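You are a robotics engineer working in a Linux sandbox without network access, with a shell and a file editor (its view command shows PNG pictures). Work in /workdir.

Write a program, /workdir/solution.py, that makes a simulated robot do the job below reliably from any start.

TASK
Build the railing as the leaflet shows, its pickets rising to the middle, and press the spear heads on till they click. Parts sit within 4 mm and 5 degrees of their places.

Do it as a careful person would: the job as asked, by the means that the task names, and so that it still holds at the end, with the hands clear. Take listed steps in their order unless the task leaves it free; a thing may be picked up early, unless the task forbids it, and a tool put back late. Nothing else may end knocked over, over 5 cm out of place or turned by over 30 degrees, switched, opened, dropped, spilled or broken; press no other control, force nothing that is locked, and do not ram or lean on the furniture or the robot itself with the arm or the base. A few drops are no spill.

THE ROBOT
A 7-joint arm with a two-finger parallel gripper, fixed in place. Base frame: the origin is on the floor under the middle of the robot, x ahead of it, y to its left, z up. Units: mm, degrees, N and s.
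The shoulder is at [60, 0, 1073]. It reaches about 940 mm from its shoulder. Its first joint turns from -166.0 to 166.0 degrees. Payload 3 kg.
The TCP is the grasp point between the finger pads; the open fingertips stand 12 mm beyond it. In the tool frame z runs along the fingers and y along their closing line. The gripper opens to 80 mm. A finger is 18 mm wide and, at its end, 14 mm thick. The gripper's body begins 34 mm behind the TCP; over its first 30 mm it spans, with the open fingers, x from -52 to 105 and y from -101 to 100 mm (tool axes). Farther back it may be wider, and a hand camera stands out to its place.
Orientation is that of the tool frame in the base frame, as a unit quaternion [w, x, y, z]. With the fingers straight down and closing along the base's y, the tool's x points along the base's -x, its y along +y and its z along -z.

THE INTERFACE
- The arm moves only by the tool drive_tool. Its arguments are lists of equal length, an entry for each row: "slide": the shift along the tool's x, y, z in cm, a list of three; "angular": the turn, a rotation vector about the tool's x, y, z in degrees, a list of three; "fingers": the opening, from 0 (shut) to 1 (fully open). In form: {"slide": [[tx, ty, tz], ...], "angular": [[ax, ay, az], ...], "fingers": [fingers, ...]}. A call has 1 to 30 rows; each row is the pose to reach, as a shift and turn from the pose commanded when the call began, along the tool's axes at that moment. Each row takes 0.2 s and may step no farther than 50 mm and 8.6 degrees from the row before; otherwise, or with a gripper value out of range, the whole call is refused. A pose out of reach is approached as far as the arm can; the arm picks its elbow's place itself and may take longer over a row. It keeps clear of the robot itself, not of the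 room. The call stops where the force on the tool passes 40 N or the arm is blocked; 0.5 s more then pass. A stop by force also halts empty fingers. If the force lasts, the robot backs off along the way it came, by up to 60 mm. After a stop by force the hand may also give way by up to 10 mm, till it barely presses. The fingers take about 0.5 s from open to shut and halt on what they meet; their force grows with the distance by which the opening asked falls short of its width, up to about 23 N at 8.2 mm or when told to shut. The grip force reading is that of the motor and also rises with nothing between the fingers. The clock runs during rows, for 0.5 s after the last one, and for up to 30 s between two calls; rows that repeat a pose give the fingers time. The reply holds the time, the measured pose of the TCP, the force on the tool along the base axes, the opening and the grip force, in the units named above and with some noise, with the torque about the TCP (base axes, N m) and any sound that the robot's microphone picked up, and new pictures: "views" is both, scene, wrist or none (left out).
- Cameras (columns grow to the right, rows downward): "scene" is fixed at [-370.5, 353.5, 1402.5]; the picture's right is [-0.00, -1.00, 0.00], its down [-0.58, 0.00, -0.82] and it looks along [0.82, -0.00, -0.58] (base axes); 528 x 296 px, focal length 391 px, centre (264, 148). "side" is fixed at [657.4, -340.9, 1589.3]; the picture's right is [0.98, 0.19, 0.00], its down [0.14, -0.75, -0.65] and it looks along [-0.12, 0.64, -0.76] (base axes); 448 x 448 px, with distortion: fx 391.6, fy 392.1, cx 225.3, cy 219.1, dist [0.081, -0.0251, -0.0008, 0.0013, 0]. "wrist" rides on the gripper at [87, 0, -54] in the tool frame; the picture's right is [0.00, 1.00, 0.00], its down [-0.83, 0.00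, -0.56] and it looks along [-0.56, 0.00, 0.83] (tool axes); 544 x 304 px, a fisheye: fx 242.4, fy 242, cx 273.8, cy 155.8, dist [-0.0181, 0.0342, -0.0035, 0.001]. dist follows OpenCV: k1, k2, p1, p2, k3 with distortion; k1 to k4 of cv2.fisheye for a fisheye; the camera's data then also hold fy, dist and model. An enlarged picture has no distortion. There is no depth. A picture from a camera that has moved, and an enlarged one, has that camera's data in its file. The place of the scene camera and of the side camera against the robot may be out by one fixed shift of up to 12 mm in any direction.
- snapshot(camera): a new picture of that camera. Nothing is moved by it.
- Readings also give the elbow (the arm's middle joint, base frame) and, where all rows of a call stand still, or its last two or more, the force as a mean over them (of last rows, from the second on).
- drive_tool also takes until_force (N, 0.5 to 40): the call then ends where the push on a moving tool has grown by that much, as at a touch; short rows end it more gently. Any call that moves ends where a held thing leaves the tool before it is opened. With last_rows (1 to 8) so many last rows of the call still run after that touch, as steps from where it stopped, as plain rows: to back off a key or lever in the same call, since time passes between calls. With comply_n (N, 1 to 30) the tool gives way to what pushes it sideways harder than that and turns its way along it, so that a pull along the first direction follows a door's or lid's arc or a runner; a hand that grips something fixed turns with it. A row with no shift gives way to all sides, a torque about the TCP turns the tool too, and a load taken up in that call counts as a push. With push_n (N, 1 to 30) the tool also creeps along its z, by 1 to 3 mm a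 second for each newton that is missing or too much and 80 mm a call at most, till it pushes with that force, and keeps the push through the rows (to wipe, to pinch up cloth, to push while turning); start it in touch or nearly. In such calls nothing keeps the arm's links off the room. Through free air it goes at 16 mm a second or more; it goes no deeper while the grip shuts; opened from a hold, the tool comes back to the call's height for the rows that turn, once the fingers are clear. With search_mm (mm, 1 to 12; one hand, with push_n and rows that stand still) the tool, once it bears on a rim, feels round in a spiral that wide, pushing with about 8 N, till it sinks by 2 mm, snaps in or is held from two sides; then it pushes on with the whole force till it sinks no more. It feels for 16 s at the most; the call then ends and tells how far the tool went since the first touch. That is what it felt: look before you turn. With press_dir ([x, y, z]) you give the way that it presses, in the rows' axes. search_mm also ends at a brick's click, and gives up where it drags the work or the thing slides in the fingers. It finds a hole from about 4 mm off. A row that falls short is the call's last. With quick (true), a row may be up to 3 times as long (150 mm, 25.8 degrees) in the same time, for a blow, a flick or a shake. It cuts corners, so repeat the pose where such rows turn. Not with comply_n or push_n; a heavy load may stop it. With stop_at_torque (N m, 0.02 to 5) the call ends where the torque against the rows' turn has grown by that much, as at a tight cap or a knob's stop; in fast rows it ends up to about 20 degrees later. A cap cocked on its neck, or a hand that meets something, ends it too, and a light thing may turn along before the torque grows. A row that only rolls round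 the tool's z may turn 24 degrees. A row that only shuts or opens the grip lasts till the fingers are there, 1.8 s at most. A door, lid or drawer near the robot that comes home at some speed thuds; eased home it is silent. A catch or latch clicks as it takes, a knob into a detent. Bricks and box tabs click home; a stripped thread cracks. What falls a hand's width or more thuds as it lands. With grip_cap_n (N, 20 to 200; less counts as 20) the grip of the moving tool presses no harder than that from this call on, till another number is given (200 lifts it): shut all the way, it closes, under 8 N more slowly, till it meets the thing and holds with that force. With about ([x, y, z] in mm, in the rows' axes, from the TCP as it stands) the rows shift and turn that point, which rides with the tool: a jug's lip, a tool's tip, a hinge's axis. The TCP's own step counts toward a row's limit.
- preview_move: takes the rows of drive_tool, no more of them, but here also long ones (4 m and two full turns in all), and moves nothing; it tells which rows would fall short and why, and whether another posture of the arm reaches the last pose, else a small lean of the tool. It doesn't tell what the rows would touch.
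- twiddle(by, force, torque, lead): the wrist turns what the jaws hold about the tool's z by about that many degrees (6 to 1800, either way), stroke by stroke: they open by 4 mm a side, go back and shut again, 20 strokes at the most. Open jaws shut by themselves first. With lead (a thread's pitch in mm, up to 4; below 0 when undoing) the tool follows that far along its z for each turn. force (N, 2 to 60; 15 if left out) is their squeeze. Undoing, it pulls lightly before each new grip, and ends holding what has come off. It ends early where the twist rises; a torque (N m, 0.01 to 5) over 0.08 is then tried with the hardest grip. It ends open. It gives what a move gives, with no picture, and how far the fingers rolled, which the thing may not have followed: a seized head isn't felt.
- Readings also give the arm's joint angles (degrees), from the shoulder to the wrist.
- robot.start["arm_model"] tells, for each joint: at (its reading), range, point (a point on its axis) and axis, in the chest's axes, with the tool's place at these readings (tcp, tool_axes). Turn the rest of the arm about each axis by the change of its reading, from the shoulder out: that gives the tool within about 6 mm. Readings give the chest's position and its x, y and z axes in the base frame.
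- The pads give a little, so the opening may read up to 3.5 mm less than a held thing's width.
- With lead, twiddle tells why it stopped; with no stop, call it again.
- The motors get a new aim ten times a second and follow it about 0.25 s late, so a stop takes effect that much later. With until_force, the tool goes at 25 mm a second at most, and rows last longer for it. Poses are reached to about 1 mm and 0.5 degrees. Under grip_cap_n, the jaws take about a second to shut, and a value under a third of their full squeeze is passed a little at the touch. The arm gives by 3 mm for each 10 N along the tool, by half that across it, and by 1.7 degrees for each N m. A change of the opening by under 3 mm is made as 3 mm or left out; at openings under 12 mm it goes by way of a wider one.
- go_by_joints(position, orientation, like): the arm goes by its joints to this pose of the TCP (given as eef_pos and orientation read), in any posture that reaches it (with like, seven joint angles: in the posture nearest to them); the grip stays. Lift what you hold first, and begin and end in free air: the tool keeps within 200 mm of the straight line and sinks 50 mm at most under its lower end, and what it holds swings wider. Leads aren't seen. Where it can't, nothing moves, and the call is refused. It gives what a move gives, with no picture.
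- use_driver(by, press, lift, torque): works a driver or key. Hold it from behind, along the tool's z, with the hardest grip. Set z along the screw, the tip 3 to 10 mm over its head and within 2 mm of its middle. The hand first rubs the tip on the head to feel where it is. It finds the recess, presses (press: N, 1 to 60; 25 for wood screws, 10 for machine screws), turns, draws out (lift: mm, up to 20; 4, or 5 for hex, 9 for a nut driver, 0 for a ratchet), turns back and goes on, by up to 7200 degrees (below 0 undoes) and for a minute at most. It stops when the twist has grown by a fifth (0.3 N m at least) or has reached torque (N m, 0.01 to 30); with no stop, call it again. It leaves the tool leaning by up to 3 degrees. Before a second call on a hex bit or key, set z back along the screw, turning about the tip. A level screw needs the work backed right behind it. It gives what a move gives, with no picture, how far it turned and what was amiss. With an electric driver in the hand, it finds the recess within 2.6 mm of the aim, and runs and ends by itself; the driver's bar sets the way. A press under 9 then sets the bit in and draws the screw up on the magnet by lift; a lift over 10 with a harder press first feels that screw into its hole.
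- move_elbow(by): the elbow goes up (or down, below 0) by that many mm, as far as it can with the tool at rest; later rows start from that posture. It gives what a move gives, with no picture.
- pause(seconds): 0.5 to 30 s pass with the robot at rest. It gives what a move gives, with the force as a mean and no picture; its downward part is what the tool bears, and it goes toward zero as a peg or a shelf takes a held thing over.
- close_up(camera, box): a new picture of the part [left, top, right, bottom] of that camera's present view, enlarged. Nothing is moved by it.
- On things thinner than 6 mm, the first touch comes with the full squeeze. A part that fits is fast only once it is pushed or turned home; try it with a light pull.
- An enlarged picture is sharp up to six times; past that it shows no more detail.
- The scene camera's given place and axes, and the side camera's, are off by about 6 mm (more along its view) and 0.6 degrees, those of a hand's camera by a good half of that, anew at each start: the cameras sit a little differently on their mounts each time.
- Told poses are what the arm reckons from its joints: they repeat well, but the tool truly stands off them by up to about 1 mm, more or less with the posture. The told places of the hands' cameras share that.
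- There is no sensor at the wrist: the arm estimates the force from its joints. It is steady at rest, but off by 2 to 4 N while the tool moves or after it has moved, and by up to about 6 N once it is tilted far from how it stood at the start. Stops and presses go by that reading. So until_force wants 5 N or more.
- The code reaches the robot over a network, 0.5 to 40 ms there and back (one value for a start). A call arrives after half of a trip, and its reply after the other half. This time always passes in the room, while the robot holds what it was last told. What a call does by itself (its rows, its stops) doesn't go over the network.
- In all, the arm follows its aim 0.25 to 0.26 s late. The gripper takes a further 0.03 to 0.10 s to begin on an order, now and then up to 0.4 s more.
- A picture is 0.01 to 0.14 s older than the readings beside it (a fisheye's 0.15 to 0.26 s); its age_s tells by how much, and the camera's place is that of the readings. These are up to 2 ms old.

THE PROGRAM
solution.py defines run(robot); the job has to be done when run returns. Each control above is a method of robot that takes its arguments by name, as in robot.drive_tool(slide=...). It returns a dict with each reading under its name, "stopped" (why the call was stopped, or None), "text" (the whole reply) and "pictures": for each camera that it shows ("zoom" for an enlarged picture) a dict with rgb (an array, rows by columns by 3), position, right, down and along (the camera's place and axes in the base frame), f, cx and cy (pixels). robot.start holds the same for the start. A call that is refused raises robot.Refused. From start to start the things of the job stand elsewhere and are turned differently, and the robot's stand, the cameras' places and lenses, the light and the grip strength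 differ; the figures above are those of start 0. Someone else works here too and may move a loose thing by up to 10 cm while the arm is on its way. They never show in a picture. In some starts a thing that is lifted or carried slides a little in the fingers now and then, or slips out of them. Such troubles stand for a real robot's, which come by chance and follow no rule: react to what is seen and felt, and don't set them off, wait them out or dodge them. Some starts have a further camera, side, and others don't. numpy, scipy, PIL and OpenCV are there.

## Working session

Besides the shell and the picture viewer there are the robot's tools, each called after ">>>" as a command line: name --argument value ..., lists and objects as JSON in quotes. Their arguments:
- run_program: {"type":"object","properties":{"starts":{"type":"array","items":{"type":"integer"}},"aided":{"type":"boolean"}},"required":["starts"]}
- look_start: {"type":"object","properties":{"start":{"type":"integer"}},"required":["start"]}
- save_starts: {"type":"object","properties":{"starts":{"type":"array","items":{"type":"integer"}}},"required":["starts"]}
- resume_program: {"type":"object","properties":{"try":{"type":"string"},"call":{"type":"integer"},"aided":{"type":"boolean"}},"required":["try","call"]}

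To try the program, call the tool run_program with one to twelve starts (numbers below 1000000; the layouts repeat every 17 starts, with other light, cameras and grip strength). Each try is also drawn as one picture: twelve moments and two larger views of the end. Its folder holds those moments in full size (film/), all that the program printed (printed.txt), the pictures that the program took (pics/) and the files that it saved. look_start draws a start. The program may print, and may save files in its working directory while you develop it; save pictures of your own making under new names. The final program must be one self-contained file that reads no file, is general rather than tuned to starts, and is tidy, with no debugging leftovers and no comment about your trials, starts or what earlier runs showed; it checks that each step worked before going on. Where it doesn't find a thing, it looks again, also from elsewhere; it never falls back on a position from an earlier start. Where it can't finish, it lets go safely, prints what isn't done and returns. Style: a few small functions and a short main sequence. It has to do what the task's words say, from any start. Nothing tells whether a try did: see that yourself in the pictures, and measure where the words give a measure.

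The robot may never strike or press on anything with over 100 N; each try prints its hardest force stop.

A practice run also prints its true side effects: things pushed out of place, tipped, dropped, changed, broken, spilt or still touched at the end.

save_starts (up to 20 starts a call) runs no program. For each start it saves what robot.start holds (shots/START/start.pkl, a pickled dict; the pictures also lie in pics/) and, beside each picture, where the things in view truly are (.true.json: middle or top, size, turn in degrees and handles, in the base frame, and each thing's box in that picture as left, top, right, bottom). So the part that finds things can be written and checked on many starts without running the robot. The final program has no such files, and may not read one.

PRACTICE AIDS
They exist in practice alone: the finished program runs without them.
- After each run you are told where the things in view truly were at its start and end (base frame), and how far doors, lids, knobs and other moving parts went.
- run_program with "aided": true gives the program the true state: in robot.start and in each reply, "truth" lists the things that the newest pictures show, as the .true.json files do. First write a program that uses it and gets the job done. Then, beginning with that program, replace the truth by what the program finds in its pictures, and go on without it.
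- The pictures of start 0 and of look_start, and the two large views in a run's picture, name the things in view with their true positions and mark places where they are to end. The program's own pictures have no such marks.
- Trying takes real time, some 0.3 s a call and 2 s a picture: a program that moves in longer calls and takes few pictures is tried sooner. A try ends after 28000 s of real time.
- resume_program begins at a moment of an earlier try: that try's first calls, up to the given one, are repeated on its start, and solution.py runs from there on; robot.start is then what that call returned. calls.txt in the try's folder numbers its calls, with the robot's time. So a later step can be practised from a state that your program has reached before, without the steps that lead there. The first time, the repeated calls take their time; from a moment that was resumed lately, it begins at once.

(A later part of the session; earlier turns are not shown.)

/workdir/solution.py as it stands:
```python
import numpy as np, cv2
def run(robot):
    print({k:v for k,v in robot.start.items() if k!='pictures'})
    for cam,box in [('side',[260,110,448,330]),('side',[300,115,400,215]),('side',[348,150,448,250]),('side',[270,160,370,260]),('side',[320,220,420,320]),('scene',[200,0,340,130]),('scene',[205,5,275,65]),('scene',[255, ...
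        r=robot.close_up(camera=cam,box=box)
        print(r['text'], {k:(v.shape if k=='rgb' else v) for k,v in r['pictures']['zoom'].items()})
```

View /workdir/tmp/a.png

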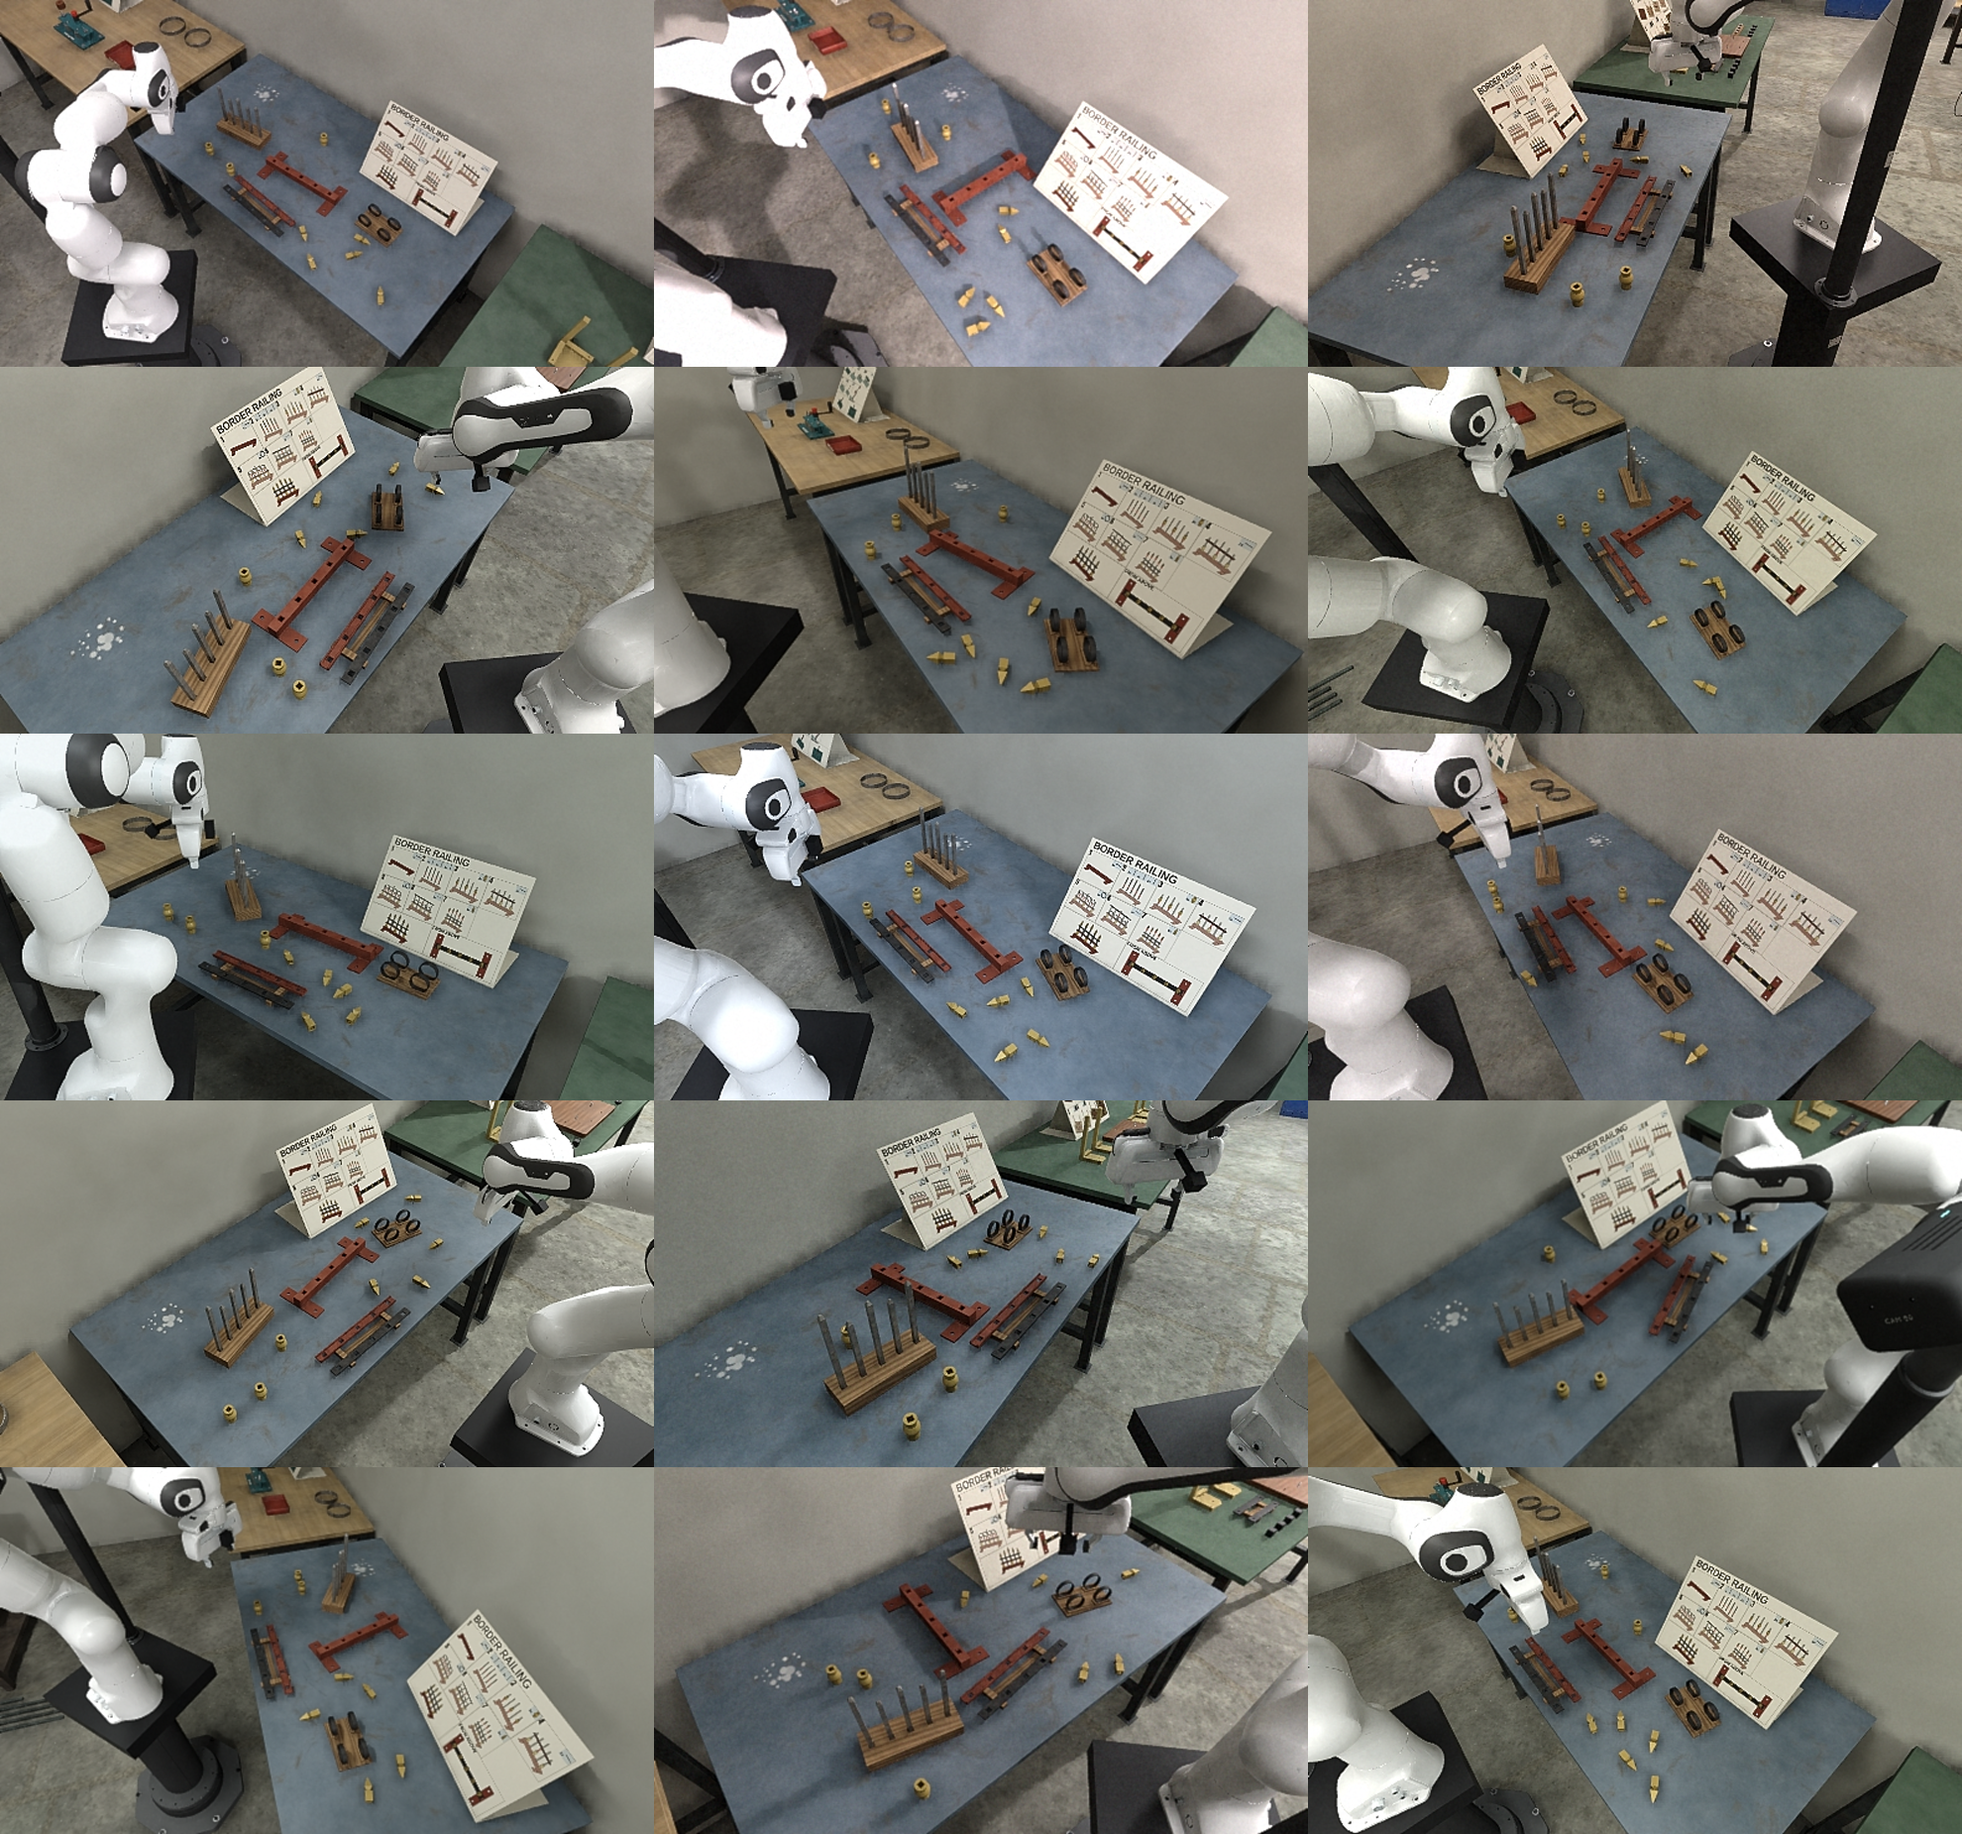

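View /workdir/tmp/b.png

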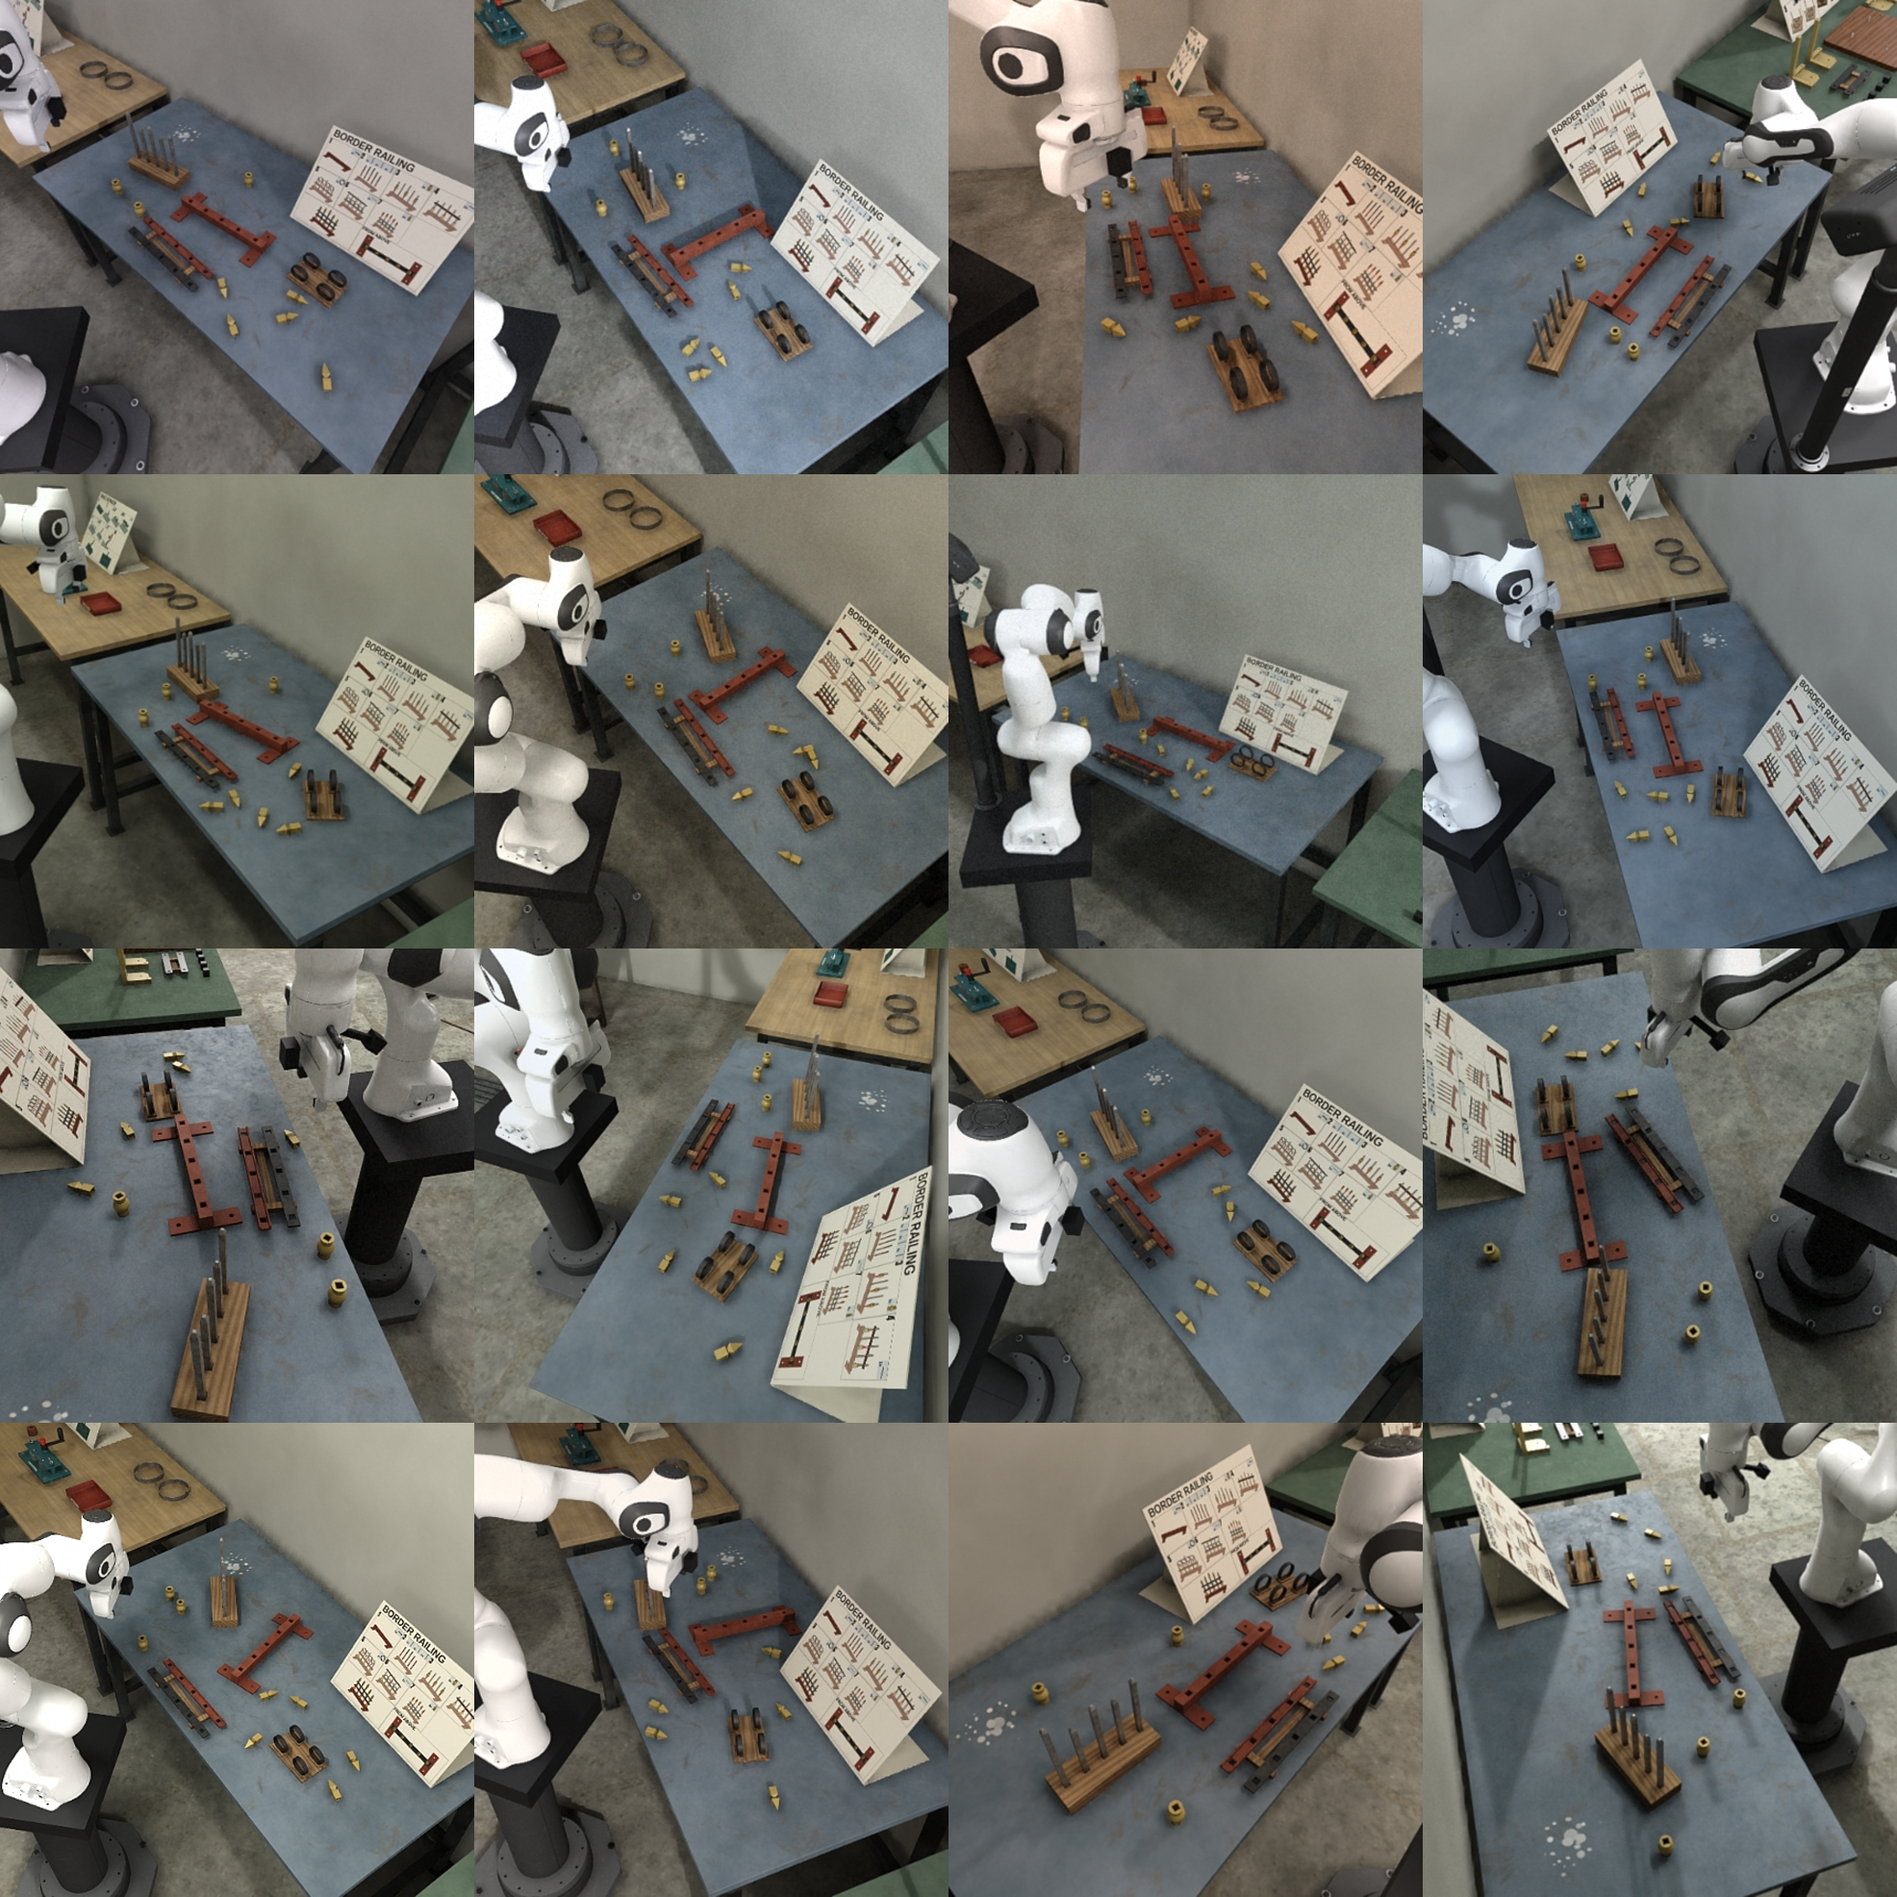

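View /workdir/tmp/c.png

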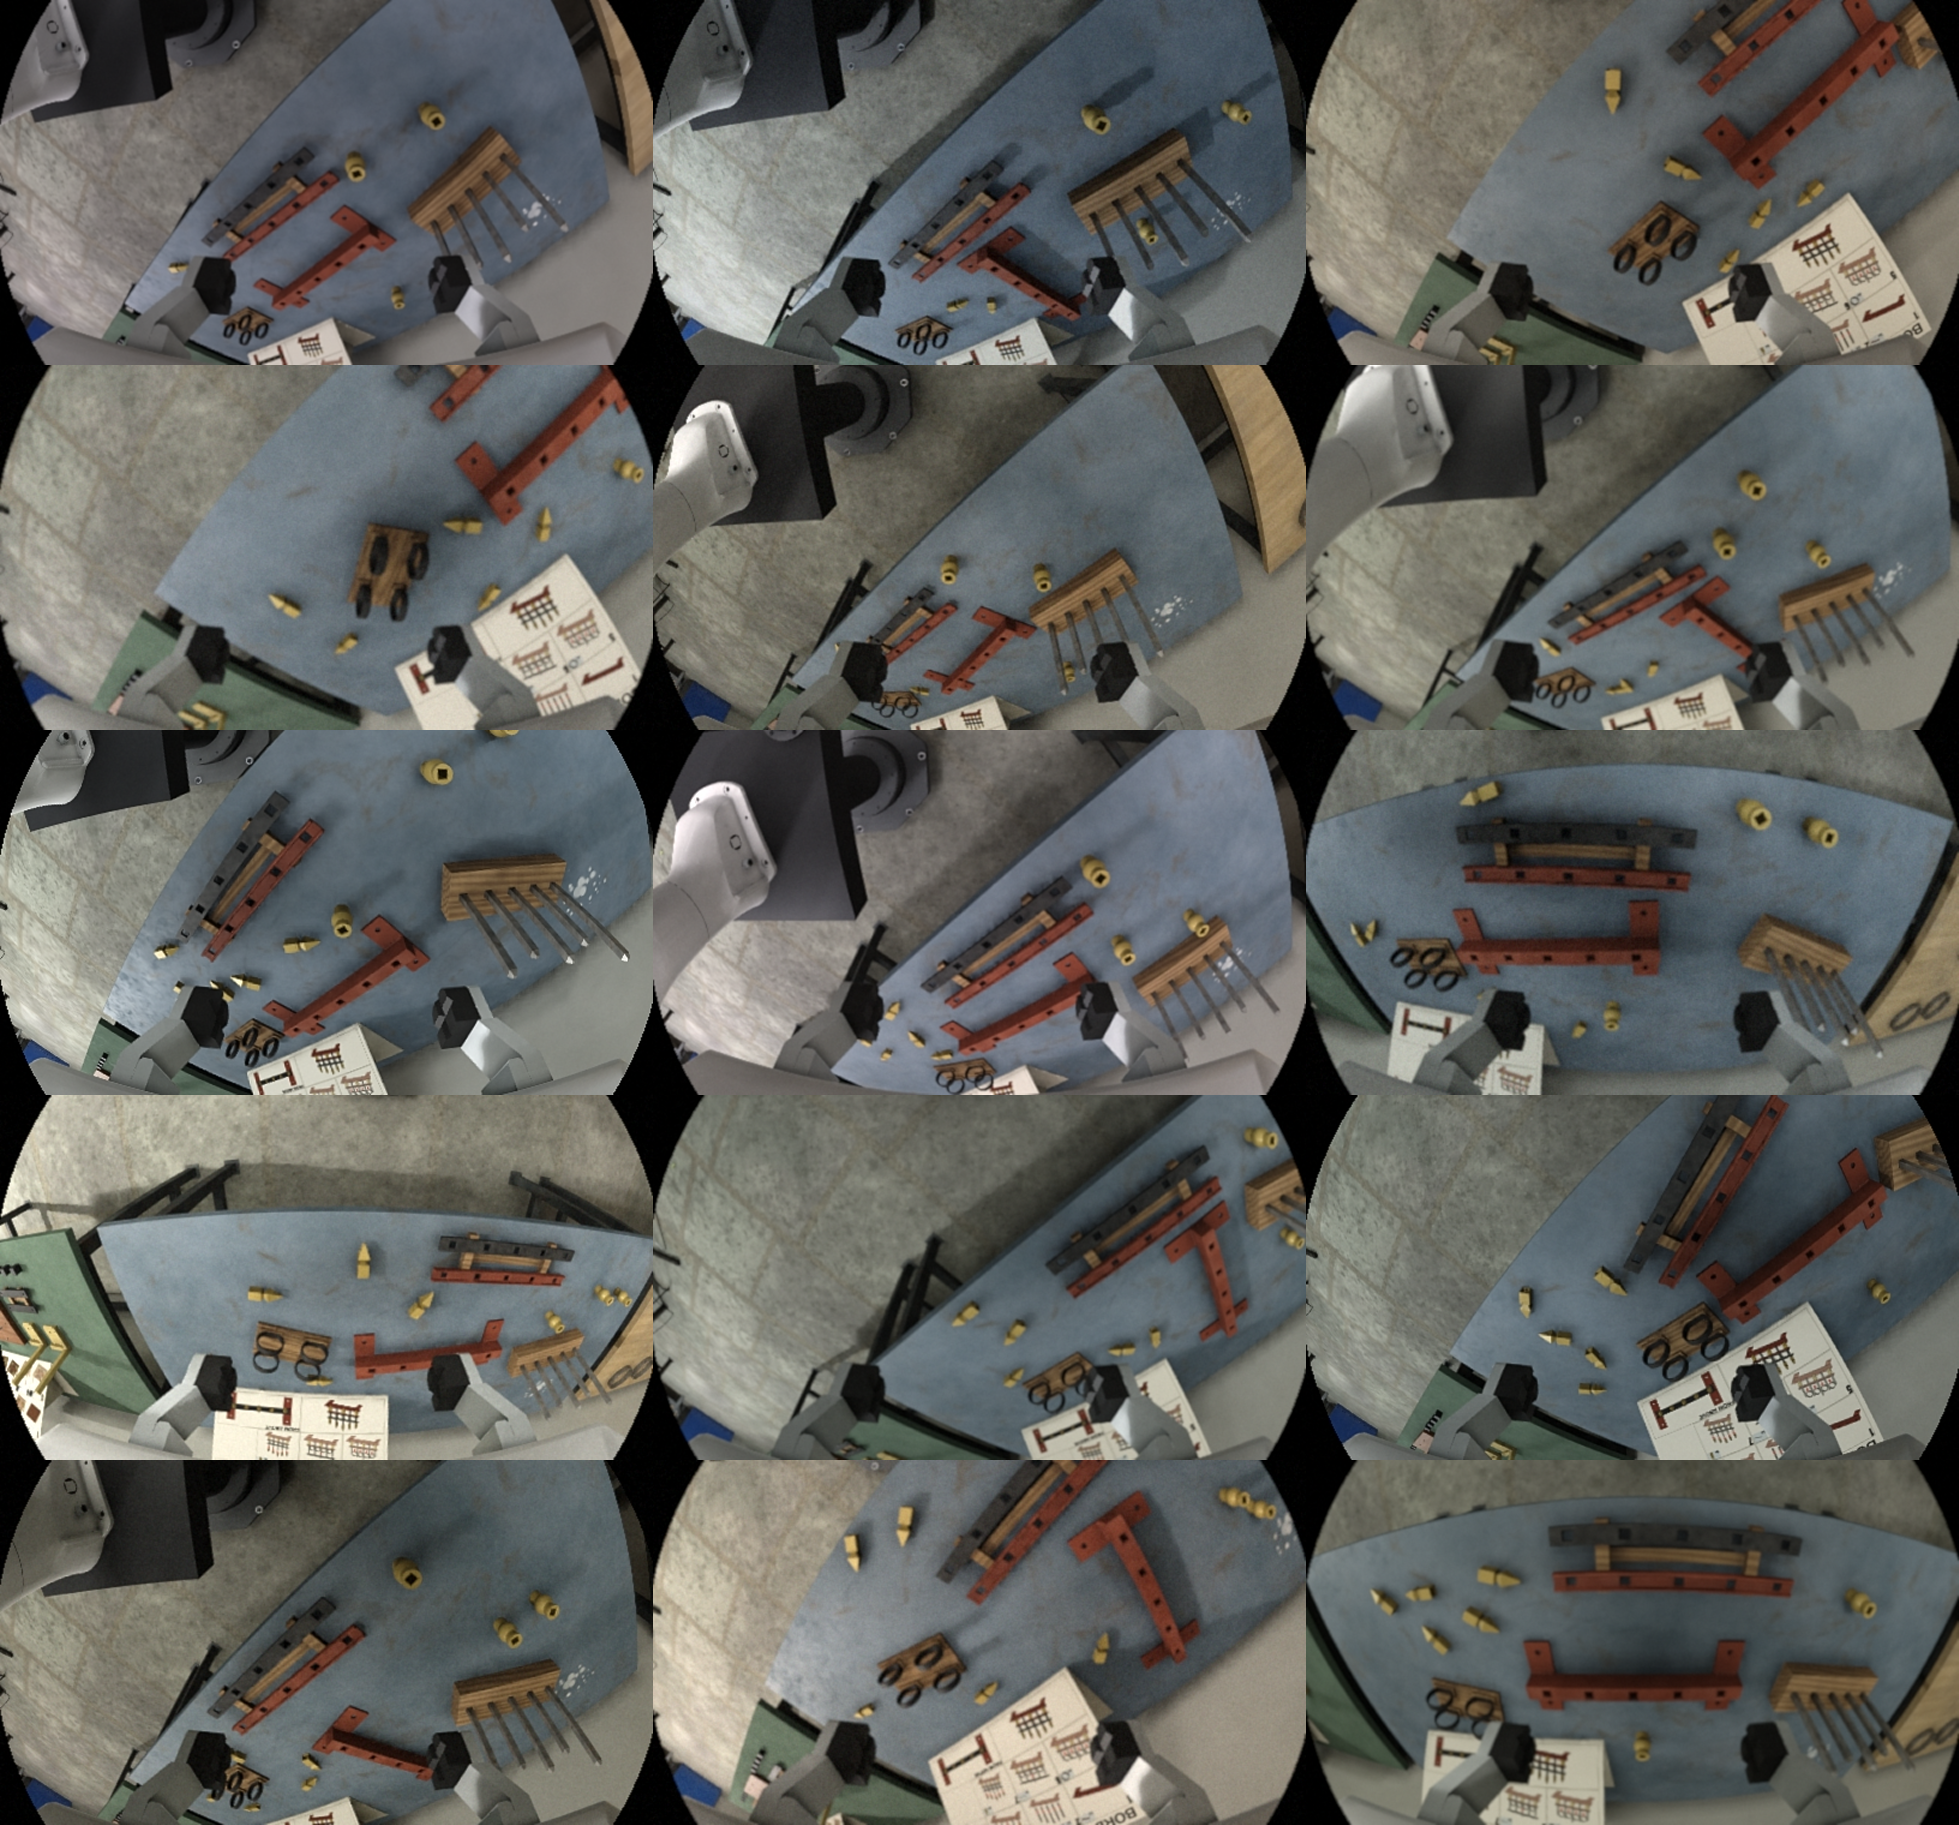

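>>> save_starts --starts '[17,18,19,1002,50011]'

```text
shots/17: start.pkl, pics/000_scene.true.json, pics/000_wrist.true.json, pics/000_side.true.json
shots/18: start.pkl, pics/000_scene.true.json, pics/000_wrist.true.json, pics/000_side.true.json
shots/19: start.pkl, pics/000_scene.true.json, pics/000_wrist.true.json, pics/000_side.true.json
shots/1002: start.pkl, pics/000_scene.true.json, pics/000_wrist.true.json, pics/000_side.true.json
shots/50011: start.pkl, pics/000_scene.true.json, pics/000_wrist.true.json, pics/000_side.true.json
```

```bash
cd /workdir; cat > tools/truth.py <<'E'
import json,os,numpy as np
def truth(i):
    T={}
    for c in ['scene','wrist','side']:
        p=f'/workdir/shots/{i}/pics/000_{c}.true.json'
        if os.path.exists(p):
            for t in json.load(open(p))['things']:
                T[(t['name'],tuple(t['centre']))]=t
    return list(T.values())
E
python3 - <<'E'
import sys; sys.path.insert(0,'tools')
from truth import *
def pol(t):
    c=np.array(t['centre'][:2])-[60,0]; az=np.degrees(np.arctan2(c[1],c[0]))
    return int(np.hypot(*c)), int(az), int((t['yaw']-az)%180-90)
for i in list(range(17))+[17,18,19,1002,50011]:
    T=truth(i); g=lambda n:[t for t in T if n in t['name']]
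    print(i,i%17,'base',[pol(t) for t in g('bottom')],'pick',[pol(t)[0] for t in g('picket')],pol(g('long')[0])[1:],'col',[pol(t)[0] for t in g('collar')],'flat',[pol(t) for t in g('flat')],'ring',[pol(t)[0] for t in g('ring')],pol(g('ring')[0])[1:],'sp',[pol(t) for t in g('spear')], sorted(os.listdir(f'shots/{i}/pics'))[3][:8])
E
```

```text
0 0 base [(539, 43, 3)] pick [661, 605, 683, 640, 621] (76, -33) col [458, 705, 612] flat [(345, 44, -1)] ring [626, 680, 611, 667] (22, -13) sp [(517, -5, 70)] 000_side
1 1 base [(668, 44, 5)] pick [784, 752, 799, 771, 761] (76, -22) col [651, 574, 868] flat [(461, 49, -7)] ring [734, 786, 771, 820] (21, 22) sp [(702, 16, 38)] 000_side
2 2 base [(733, 48, 86)] pick [742, 673, 769, 717, 694] (77, -40) col [812, 599, 855] flat [(472, 49, 0)] ring [720, 773, 749, 801] (23, 18) sp [(582, 16, 29)] 000_side
3 3 base [(595, 55, -6)] pick [754, 694, 777, 732, 711] (82, -35) col [687, 805, 573] flat [(434, 62, -15)] ring [624, 675, 664, 713] (26, 25) sp [(743, 46, 9)] 000_side
4 4 base [(587, 56, -7)] pick [748, 723, 761, 737, 729] (84, -18) col [543, 592, 751] flat [(395, 61, -11)] ring [574, 608, 646, 676] (24, 55) sp [(643, 8, -50)] 000_side
5 5 base [(674, 45, 14)] pick [762, 713, 782, 744, 727] (75, -30) col [484, 638, 892] flat [(470, 39, 8)] ring [750, 806, 743, 799] (20, -8) sp [(556, 17, 13)] 000_side
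6 6 base [(699, 54, 82)] pick [836, 746, 869, 805, 776] (72, -50) col [693, 517, 519] flat [(416, 49, -10)] ring [595, 649, 623, 675] (19, 15) sp [(683, 29, 82)] 000_side
7 7 base [(644, 44, 3)] pick [780, 668, 817, 742, 705] (74, -65) col [563, 640, 535] flat [(355, 51, -2)] ring [653, 705, 691, 741] (23, 23) sp [(391, 20, -3)] 000_side
8 8 base [(588, 56, -15)] pick [854, 792, 879, 831, 811] (80, -35) col [784, 660, 562] flat [(443, 72, -28)] ring [672, 727, 658, 713] (35, -12) sp [(494, 32, 78)] 000_side
9 9 base [(548, 17, -15)] pick [820, 704, 859, 781, 742] (48, -69) col [614, 527, 716] flat [(404, 31, -34)] ring [540, 595, 561, 614] (-6, 9) sp [(655, 0, 21)] 000_side
10 10 base [(672, 3, 1)] pick [807, 777, 821, 795, 785] (34, -21) col [764, 671, 694] flat [(442, 19, -21)] ring [659, 715, 665, 721] (-17, 0) sp [(535, 0, 60)] 000_side
11 11 base [(765, 49, 83)] pick [754, 684, 780, 729, 705] (72, -40) col [638, 587, 832] flat [(496, 42, 0)] ring [761, 813, 795, 846] (23, 21) sp [(571, 9, 37)] 000_side
12 12 base [(674, 46, -1)] pick [770, 692, 799, 742, 717] (73, -44) col [884, 552, 635] flat [(474, 37, 27)] ring [694, 749, 717, 770] (28, 12) sp [(583, 5, 75)] 000_side
13 13 base [(711, 48, -77)] pick [811, 710, 846, 776, 742] (70, -57) col [679, 721, 491] flat [(376, 49, -3)] ring [586, 637, 629, 676] (17, 27) sp [(516, 21, -59)] 000_side
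14 14 base [(723, 58, 72)] pick [639, 541, 674, 606, 573] (88, -56) col [762, 556, 835] flat [(440, 56, -3)] ring [546, 602, 554, 609] (27, 0) sp [(732, 48, 40)] 000_side
15 15 base [(580, 0, 0)] pick [714, 647, 741, 690, 667] (35, -40) col [720, 539, 883] flat [(364, 8, -9)] ring [679, 734, 702, 755] (-22, 11) sp [(590, -32, -21)] 000_side
16 16 base [(593, 6, -20)] pick [775, 755, 785, 765, 759] (35, -16) col [496, 654, 883] flat [(388, 11, -7)] ring [653, 706, 682, 734] (-22, 17) sp [(446, -27, 7)] 000_side
17 0 base [(539, 43, 3)] pick [661, 605, 683, 640, 621] (76, -33) col [458, 705, 612] flat [(345, 44, -1)] ring [626, 680, 611, 667] (22, -13) sp [(517, -5, 70)] 000_side
18 1 base [(668, 44, 5)] pick [784, 752, 799, 771, 761] (76, -22) col [651, 574, 868] flat [(461, 49, -7)] ring [734, 786, 771, 820] (21, 22) sp [(702, 16, 38)] 000_side
19 2 base [(733, 48, 86)] pick [742, 673, 769, 717, 694] (77, -40) col [812, 599, 855] flat [(472, 49, 0)] ring [720, 773, 749, 801] (23, 18) sp [(582, 16, 29)] 000_side
1002 16 base [(593, 6, -20)] pick [774, 755, 785, 765, 760] (35, -16) col [496, 654, 883] flat [(388, 11, -7)] ring [653, 706, 682, 733] (-22, 17) sp [(446, -27, 7)] 000_side
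50011 14 base [(723, 58, 72)] pick [639, 541, 674, 606, 573] (88, -56) col [762, 556, 835] flat [(440, 56, -3)] ring [546, 602, 554, 609] (27, 0) sp [(732, 48, 40)] 000_side
```

```bash
cd /workdir; mkdir -p exp; cat > exp/base.py <<'E'
import numpy as np, cv2, pickle
from scipy.spatial.transform import Rotation as Rot
np.set_printoptions(precision=2,suppress=True,linewidth=200)
def pose(R=np.eye(3),p=(0,0,0)):
    T=np.eye(4); T[:3,:3]=R; T[:3,3]=p; return T
def rot(axis,deg): return Rot.from_euler(axis,deg,degrees=True).as_matrix()
def inv(T): return pose(T[:3,:3].T,-T[:3,:3].T@T[:3,3])
DOWN=np.diag([-1.,1,-1])
def hand(p,az=0,tilt=0,roll=0):
    return pose(rot('z',az)@rot('y',-tilt)@DOWN@rot('z',roll),p)
def meas(r):
    w,x,y,z=r['orientation']; return pose(Rot.from_quat([x,y,z,w]).as_matrix(),r['eef_pos'])
class Arm:
    def __init__(s,robot):
        s.robot=robot; s.r=robot.start; s.cmd=meas(s.r); s.f=s.r['finger_gap']/80 if s.r['finger_force']<3 else 0; s.f=min(s.f,1); s.log=[]
    def move(s,*Ts,f=None,step=45,hold=0,verbose=True,**kw):
        if f is not None: s.f=f
        path=[];A=s.cmd
        for B in Ts:
            rv=Rot.from_matrix(A[:3,:3].T@B[:3,:3]).as_rotvec()
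            n=int(max(1,np.ceil(max(np.linalg.norm(B[:3,3]-A[:3,3])/step,np.degrees(np.linalg.norm(rv))/8))))
            path+=[pose(A[:3,:3]@Rot.from_rotvec(rv*k/n).as_matrix(),A[:3,3]+(B[:3,3]-A[:3,3])*k/n) for k in range(1,n+1)]
            A=B
        path+=[A]*hold
        while path:
            part,path=path[:20],path[20:]
            rel=[inv(s.cmd)@T for T in part]
            s.r=s.robot.drive_tool(slide=[(T[:3,3]/10).tolist() for T in rel],angular=[Rot.from_matrix(T[:3,:3]).as_rotvec(degrees=True).tolist() for T in rel],fingers=[s.f]*len(rel),views='none',**kw)
            s.cmd=part[-1]
            M=meas(s.r)
            if verbose: print('t',s.r['clock'],'p',M[:3,3],'err',M[:3,3]-s.cmd[:3,3],Rot.from_matrix(M[:3,:3]@s.cmd[:3,:3].T).as_rotvec(degrees=True),'F',s.r['force'],'Tq',s.r['torque'],'gap',s.r['finger_gap'],s.r['finger_force'],'q',s.r['joint angles'],s.r['stopped'] or '', *[l for l in s.r['text'].split('\n') if l.split(':')[0] not in ('clock','eef_pos','orientation','force','torque','finger_gap','finger_force','joint angles','elbow','chest position','chest axes')])
            if s.r['stopped']: s.cmd=M; break
        return s.r
    def snap(s,cam='wrist',tag=''):
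        r=s.robot.snapshot(camera=cam); p=r['pictures'][cam]; s.log.append((tag,meas(s.r),p,r.get('truth'))); return p
    def zoom(s,cam,box,tag=''):
        r=s.robot.close_up(camera=cam,box=[int(b) for b in box]); p=r['pictures']['zoom']; s.log.append((tag,meas(s.r),p,r.get('truth'))); return p
    def zoom_at(s,cam,P,z,tag=''):
        if cam=='wrist':
            c=s.robot.start['pictures']['wrist']; D=meas(s.r)@inv(meas(s.robot.start))
            P=(inv(D)@np.r_[P,1])[:3]
        else: c=s.robot.start['pictures'][cam]
        d=np.array([c['right'],c['down'],c['along']])@(np.array(P)-c['position'])
        if c.get('model')=='fisheye':
            rr=np.hypot(d[0],d[1]); th=np.arctan2(rr,d[2]); u=d[:2]/rr*th
        else: u=d[:2]/d[2]
        u=u*c['f']+[c['cx'],c['cy']]; h,w=c['rgb'].shape[:2]
        b=[max(0,u[0]-w/z/2),max(0,u[1]-h/z/2),min(w,u[0]+w/z/2),min(h,u[1]+h/z/2)]
        return s.zoom(cam,b,tag)
    def save(s): pickle.dump(s.log,open('log.pkl','wb'))
def look(P,d,az,tilt):
    "hand pose that puts P on the wrist camera's axis at distance d"
    T=hand((0,0,0),az,tilt); T[:3,3]=np.array(P)-T[:3,:3]@(np.array([87,0,-54])+d*np.array([-.563,0,.8265])); return T
E
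cat exp/base.py > solution.py; cat >> solution.py <<'E'
def run(robot):
    a=Arm(robot)
    P=np.array([450,100,1080.])
    for az in (10,55,100):
        a.move(hand(P,az))
        a.zoom_at('side',P+[0,0,60],2.5,'hand'); a.zoom_at('scene',P+[0,0,40],3,'hand')
    a.move(hand(P,0,60)); a.zoom_at('side',P+[-40,0,30],2.5,'hand'); a.zoom_at('scene',P+[-40,0,30],3,'hand')
    a.move(hand(P,10,0))
    a.move(look([452,371,778],230,47,25))
    print(a.snap())
    r=robot.close_up(camera='wrist',box=[200,100,340,190]); print(r['text'],{k:(v.shape if k=='rgb' else v) for k,v in r['pictures']['zoom'].items()},r.keys())
    r=robot.close_up(camera='wrist',box=[400,10,540,100]); print(r['text'],{k:(v.shape if k=='rgb' else v) for k,v in r['pictures']['zoom'].items()})
    r=robot.close_up(camera='wrist',box=[100,0,444,304]); print(r['text'],{k:(v.shape if k=='rgb' else v) for k,v in r['pictures']['zoom'].items()})
    r=robot.close_up(camera='wrist',box=[250,180,290,280]); print(r['text'],{k:(v.shape if k=='rgb' else v) for k,v in r['pictures']['zoom'].items()})
    print(robot.preview_move(slide=[[0,0,0],[-60,0,0]],angular=[[0,0,0],[0,0,0]],fingers=[1,1]))
    a.save()
E
```

```text
(no output)
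```

>>> run_program --starts '[0]'

```text
start 0: the program ran to its end; ended at 14 s after 20 calls; force stops 0; side effects: none; picture: runs/004_start0/film.png
truly, at the start (base frame, mm): bottom rail middle [452.0, 371.0, 759.0], turned -43.0 degrees; short picket middle [247.0, 634.0, 830.0], turned -47.0 degrees; medium picket middle [333.0, 541.0, 840.0], turned -47.0 degrees; long picket middle [219.0, 665.0, 850.0], turned -47.0 degrees; medium picket middle [276.0, 603.0, 840.0], turned -47.0 degrees; short picket middle [304.0, 572.0, 830.0], turned -47.0 degrees; cast collar middle [223.0, 429.0, 765.0], turned -176.0 degrees; cast collar middle [582.0, 475.0, 765.0], turned 114.0 degrees; cast collar middle [137.0, 608.0, 765.0], turned -45.0 degrees; channel rail middle [347.0, 280.0, 759.0], turned -47.0 degrees; flat rail middle [306.0, 242.0, 756.0], turned -47.0 degrees; iron ring middle [639.0, 238.0, 774.0], turned -81.0 degrees; iron ring middle [694.0, 247.0, 774.0], turned -81.0 degrees; iron ring middle [652.0, 155.0, 774.0], turned -81.0 degrees; iron ring middle [707.0, 164.0, 774.0], turned -81.0 degrees; spear head middle [575.0, -51.0, 749.0], turned -25.0 degrees
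truly, at the end (base frame, mm): bottom rail middle [452.0, 371.0, 759.0], turned -43.0 degrees; short picket middle [247.0, 634.0, 830.0], turned -47.0 degrees; medium picket middle [333.0, 541.0, 840.0], turned -47.0 degrees; long picket middle [219.0, 665.0, 850.0], turned -47.0 degrees; medium picket middle [276.0, 603.0, 840.0], turned -47.0 degrees; short picket middle [304.0, 572.0, 830.0], turned -47.0 degrees; cast collar middle [223.0, 429.0, 765.0], turned -176.0 degrees; cast collar middle [582.0, 475.0, 765.0], turned 114.0 degrees; cast collar middle [137.0, 608.0, 765.0], turned -45.0 degrees; channel rail middle [347.0, 280.0, 759.0], turned -47.0 degrees; flat rail middle [306.0, 242.0, 756.0], turned -47.0 degrees; iron ring middle [639.0, 238.0, 774.0], turned -81.0 degrees; iron ring middle [694.0, 247.0, 774.0], turned -81.0 degrees; iron ring middle [652.0, 155.0, 774.0], turned -81.0 degrees; iron ring middle [707.0, 164.0, 774.0], turned -81.0 degrees; spear head middle [575.0, -51.0, 749.0], turned -25.0 degrees
 242.4, 'cx': 273.8, 'cy': 155.8, 'fy': 242.0, 'dist': array([-0.02,  0.03, -0.  ,  0.  ]), 'model': 'fisheye', 'age_s': 0.156, 'rgb': array([[[0, 0, 0],
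        [0, 2, 0],
        [0, 0, 0],
        ...,
        [0, 0, 0],
        [0, 0, 0],
        [0, 0, 0]],

       [[0, 1, 1],
        [0, 1, 1],
        [0, 1, 1],
        ...,
        [0, 0, 0],
        [0, 0, 0],
        [0, 0, 0]],

       [[0, 0, 0],
        [1, 1, 2],
        [1, 2, 3],
        ...,
        [0, 0, 0],
        [0, 0, 0],
        [0, 0, 0]],

       ...,

       [[0, 1, 0],
        [1, 2, 0],
        [0, 0, 0],
        ...,
        [0, 0, 1],
        [0, 0, 1],
        [1, 1, 2]],

       [[0, 1, 1],
        [0, 0, 0],
        [0, 1, 0],
        ...,
        [0, 0, 0],
        [0, 0, 1],
        [0, 1, 2]],

       [[0, 0, 0],
        [0, 1, 0],
        [0, 0, 1],
        ...,
        [0, 0, 0],
        [1, 1, 1],
        [2, 2, 2]]], shape=(304, 544, 3), dtype=uint8)}
3.70 times; it has an f, cx and cy of its own {'position': array([443. , 242.3, 860.3]), 'right': array([-0.57,  0.75, -0.33]), 'down': array([-0.13,  0.32,  0.94]), 'along': array([ 0.81,  0.58, -0.08]), 'f': 896.1, 'cx': 287.6, 'cy': 314.7, 'age_s': 0.176, 'rgb': (544, 544, 3)} dict_keys(['stopped', 'text', '3.70 times; it has an f, cx and cy of its own', 'pictures'])
1.19 times; it has an f, cx and cy of its own {'position': array([443. , 242.3, 860.4]), 'right': array([-0.57,  0.75, -0.33]), 'down': array([-0.13,  0.32,  0.94]), 'along': array([ 0.81,  0.58, -0.08]), 'f': 288.7, 'cx': -75.3, 'cy': 619.0, 'age_s': 0.173, 'rgb': (544, 544, 3)}
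1.08 times; it has an f, cx and cy of its own {'position': array([443. , 242.3, 860.4]), 'right': array([-0.57,  0.75, -0.33]), 'down': array([-0.13,  0.32,  0.94]), 'along': array([ 0.81,  0.58, -0.08]), 'f': 263.0, 'cx': 276.0, 'cy': 280.1, 'age_s': 0.17, 'rgb': (544, 544, 3)}
4.80 times; it has an f, cx and cy of its own {'position': array([443. , 242.3, 860.4]), 'right': array([-0.57,  0.75, -0.33]), 'down': array([-0.13,  0.32,  0.94]), 'along': array([ 0.81,  0.58, -0.08]), 'f': 1164.2, 'cx': 292.3, 'cy': -117.0, 'age_s': 0.176, 'rgb': (544, 544, 3)}
{'stopped': None, 'text': 'would fall short: row 2 (row 2: the arm is stretched; short by 82.0 mm and 0.0 degrees; no clear posture reaches the last pose from here)', 'would fall short': 'row 2 (row 2: the arm is stretched; short by 82.0 mm and 0.0 degrees; no clear posture reaches the last pose from here)', 'pictures': {}}
```

```bash
cd /workdir; ls runs; cat runs/003*/printed.txt | grep -v '^ *\[' | cut -c1-700; ls runs/003*
```

```text
002_start0
004_start0cat: 'runs/003*/printed.txt': No such file or directory
ls: cannot access 'runs/003*': No such file or directory
```

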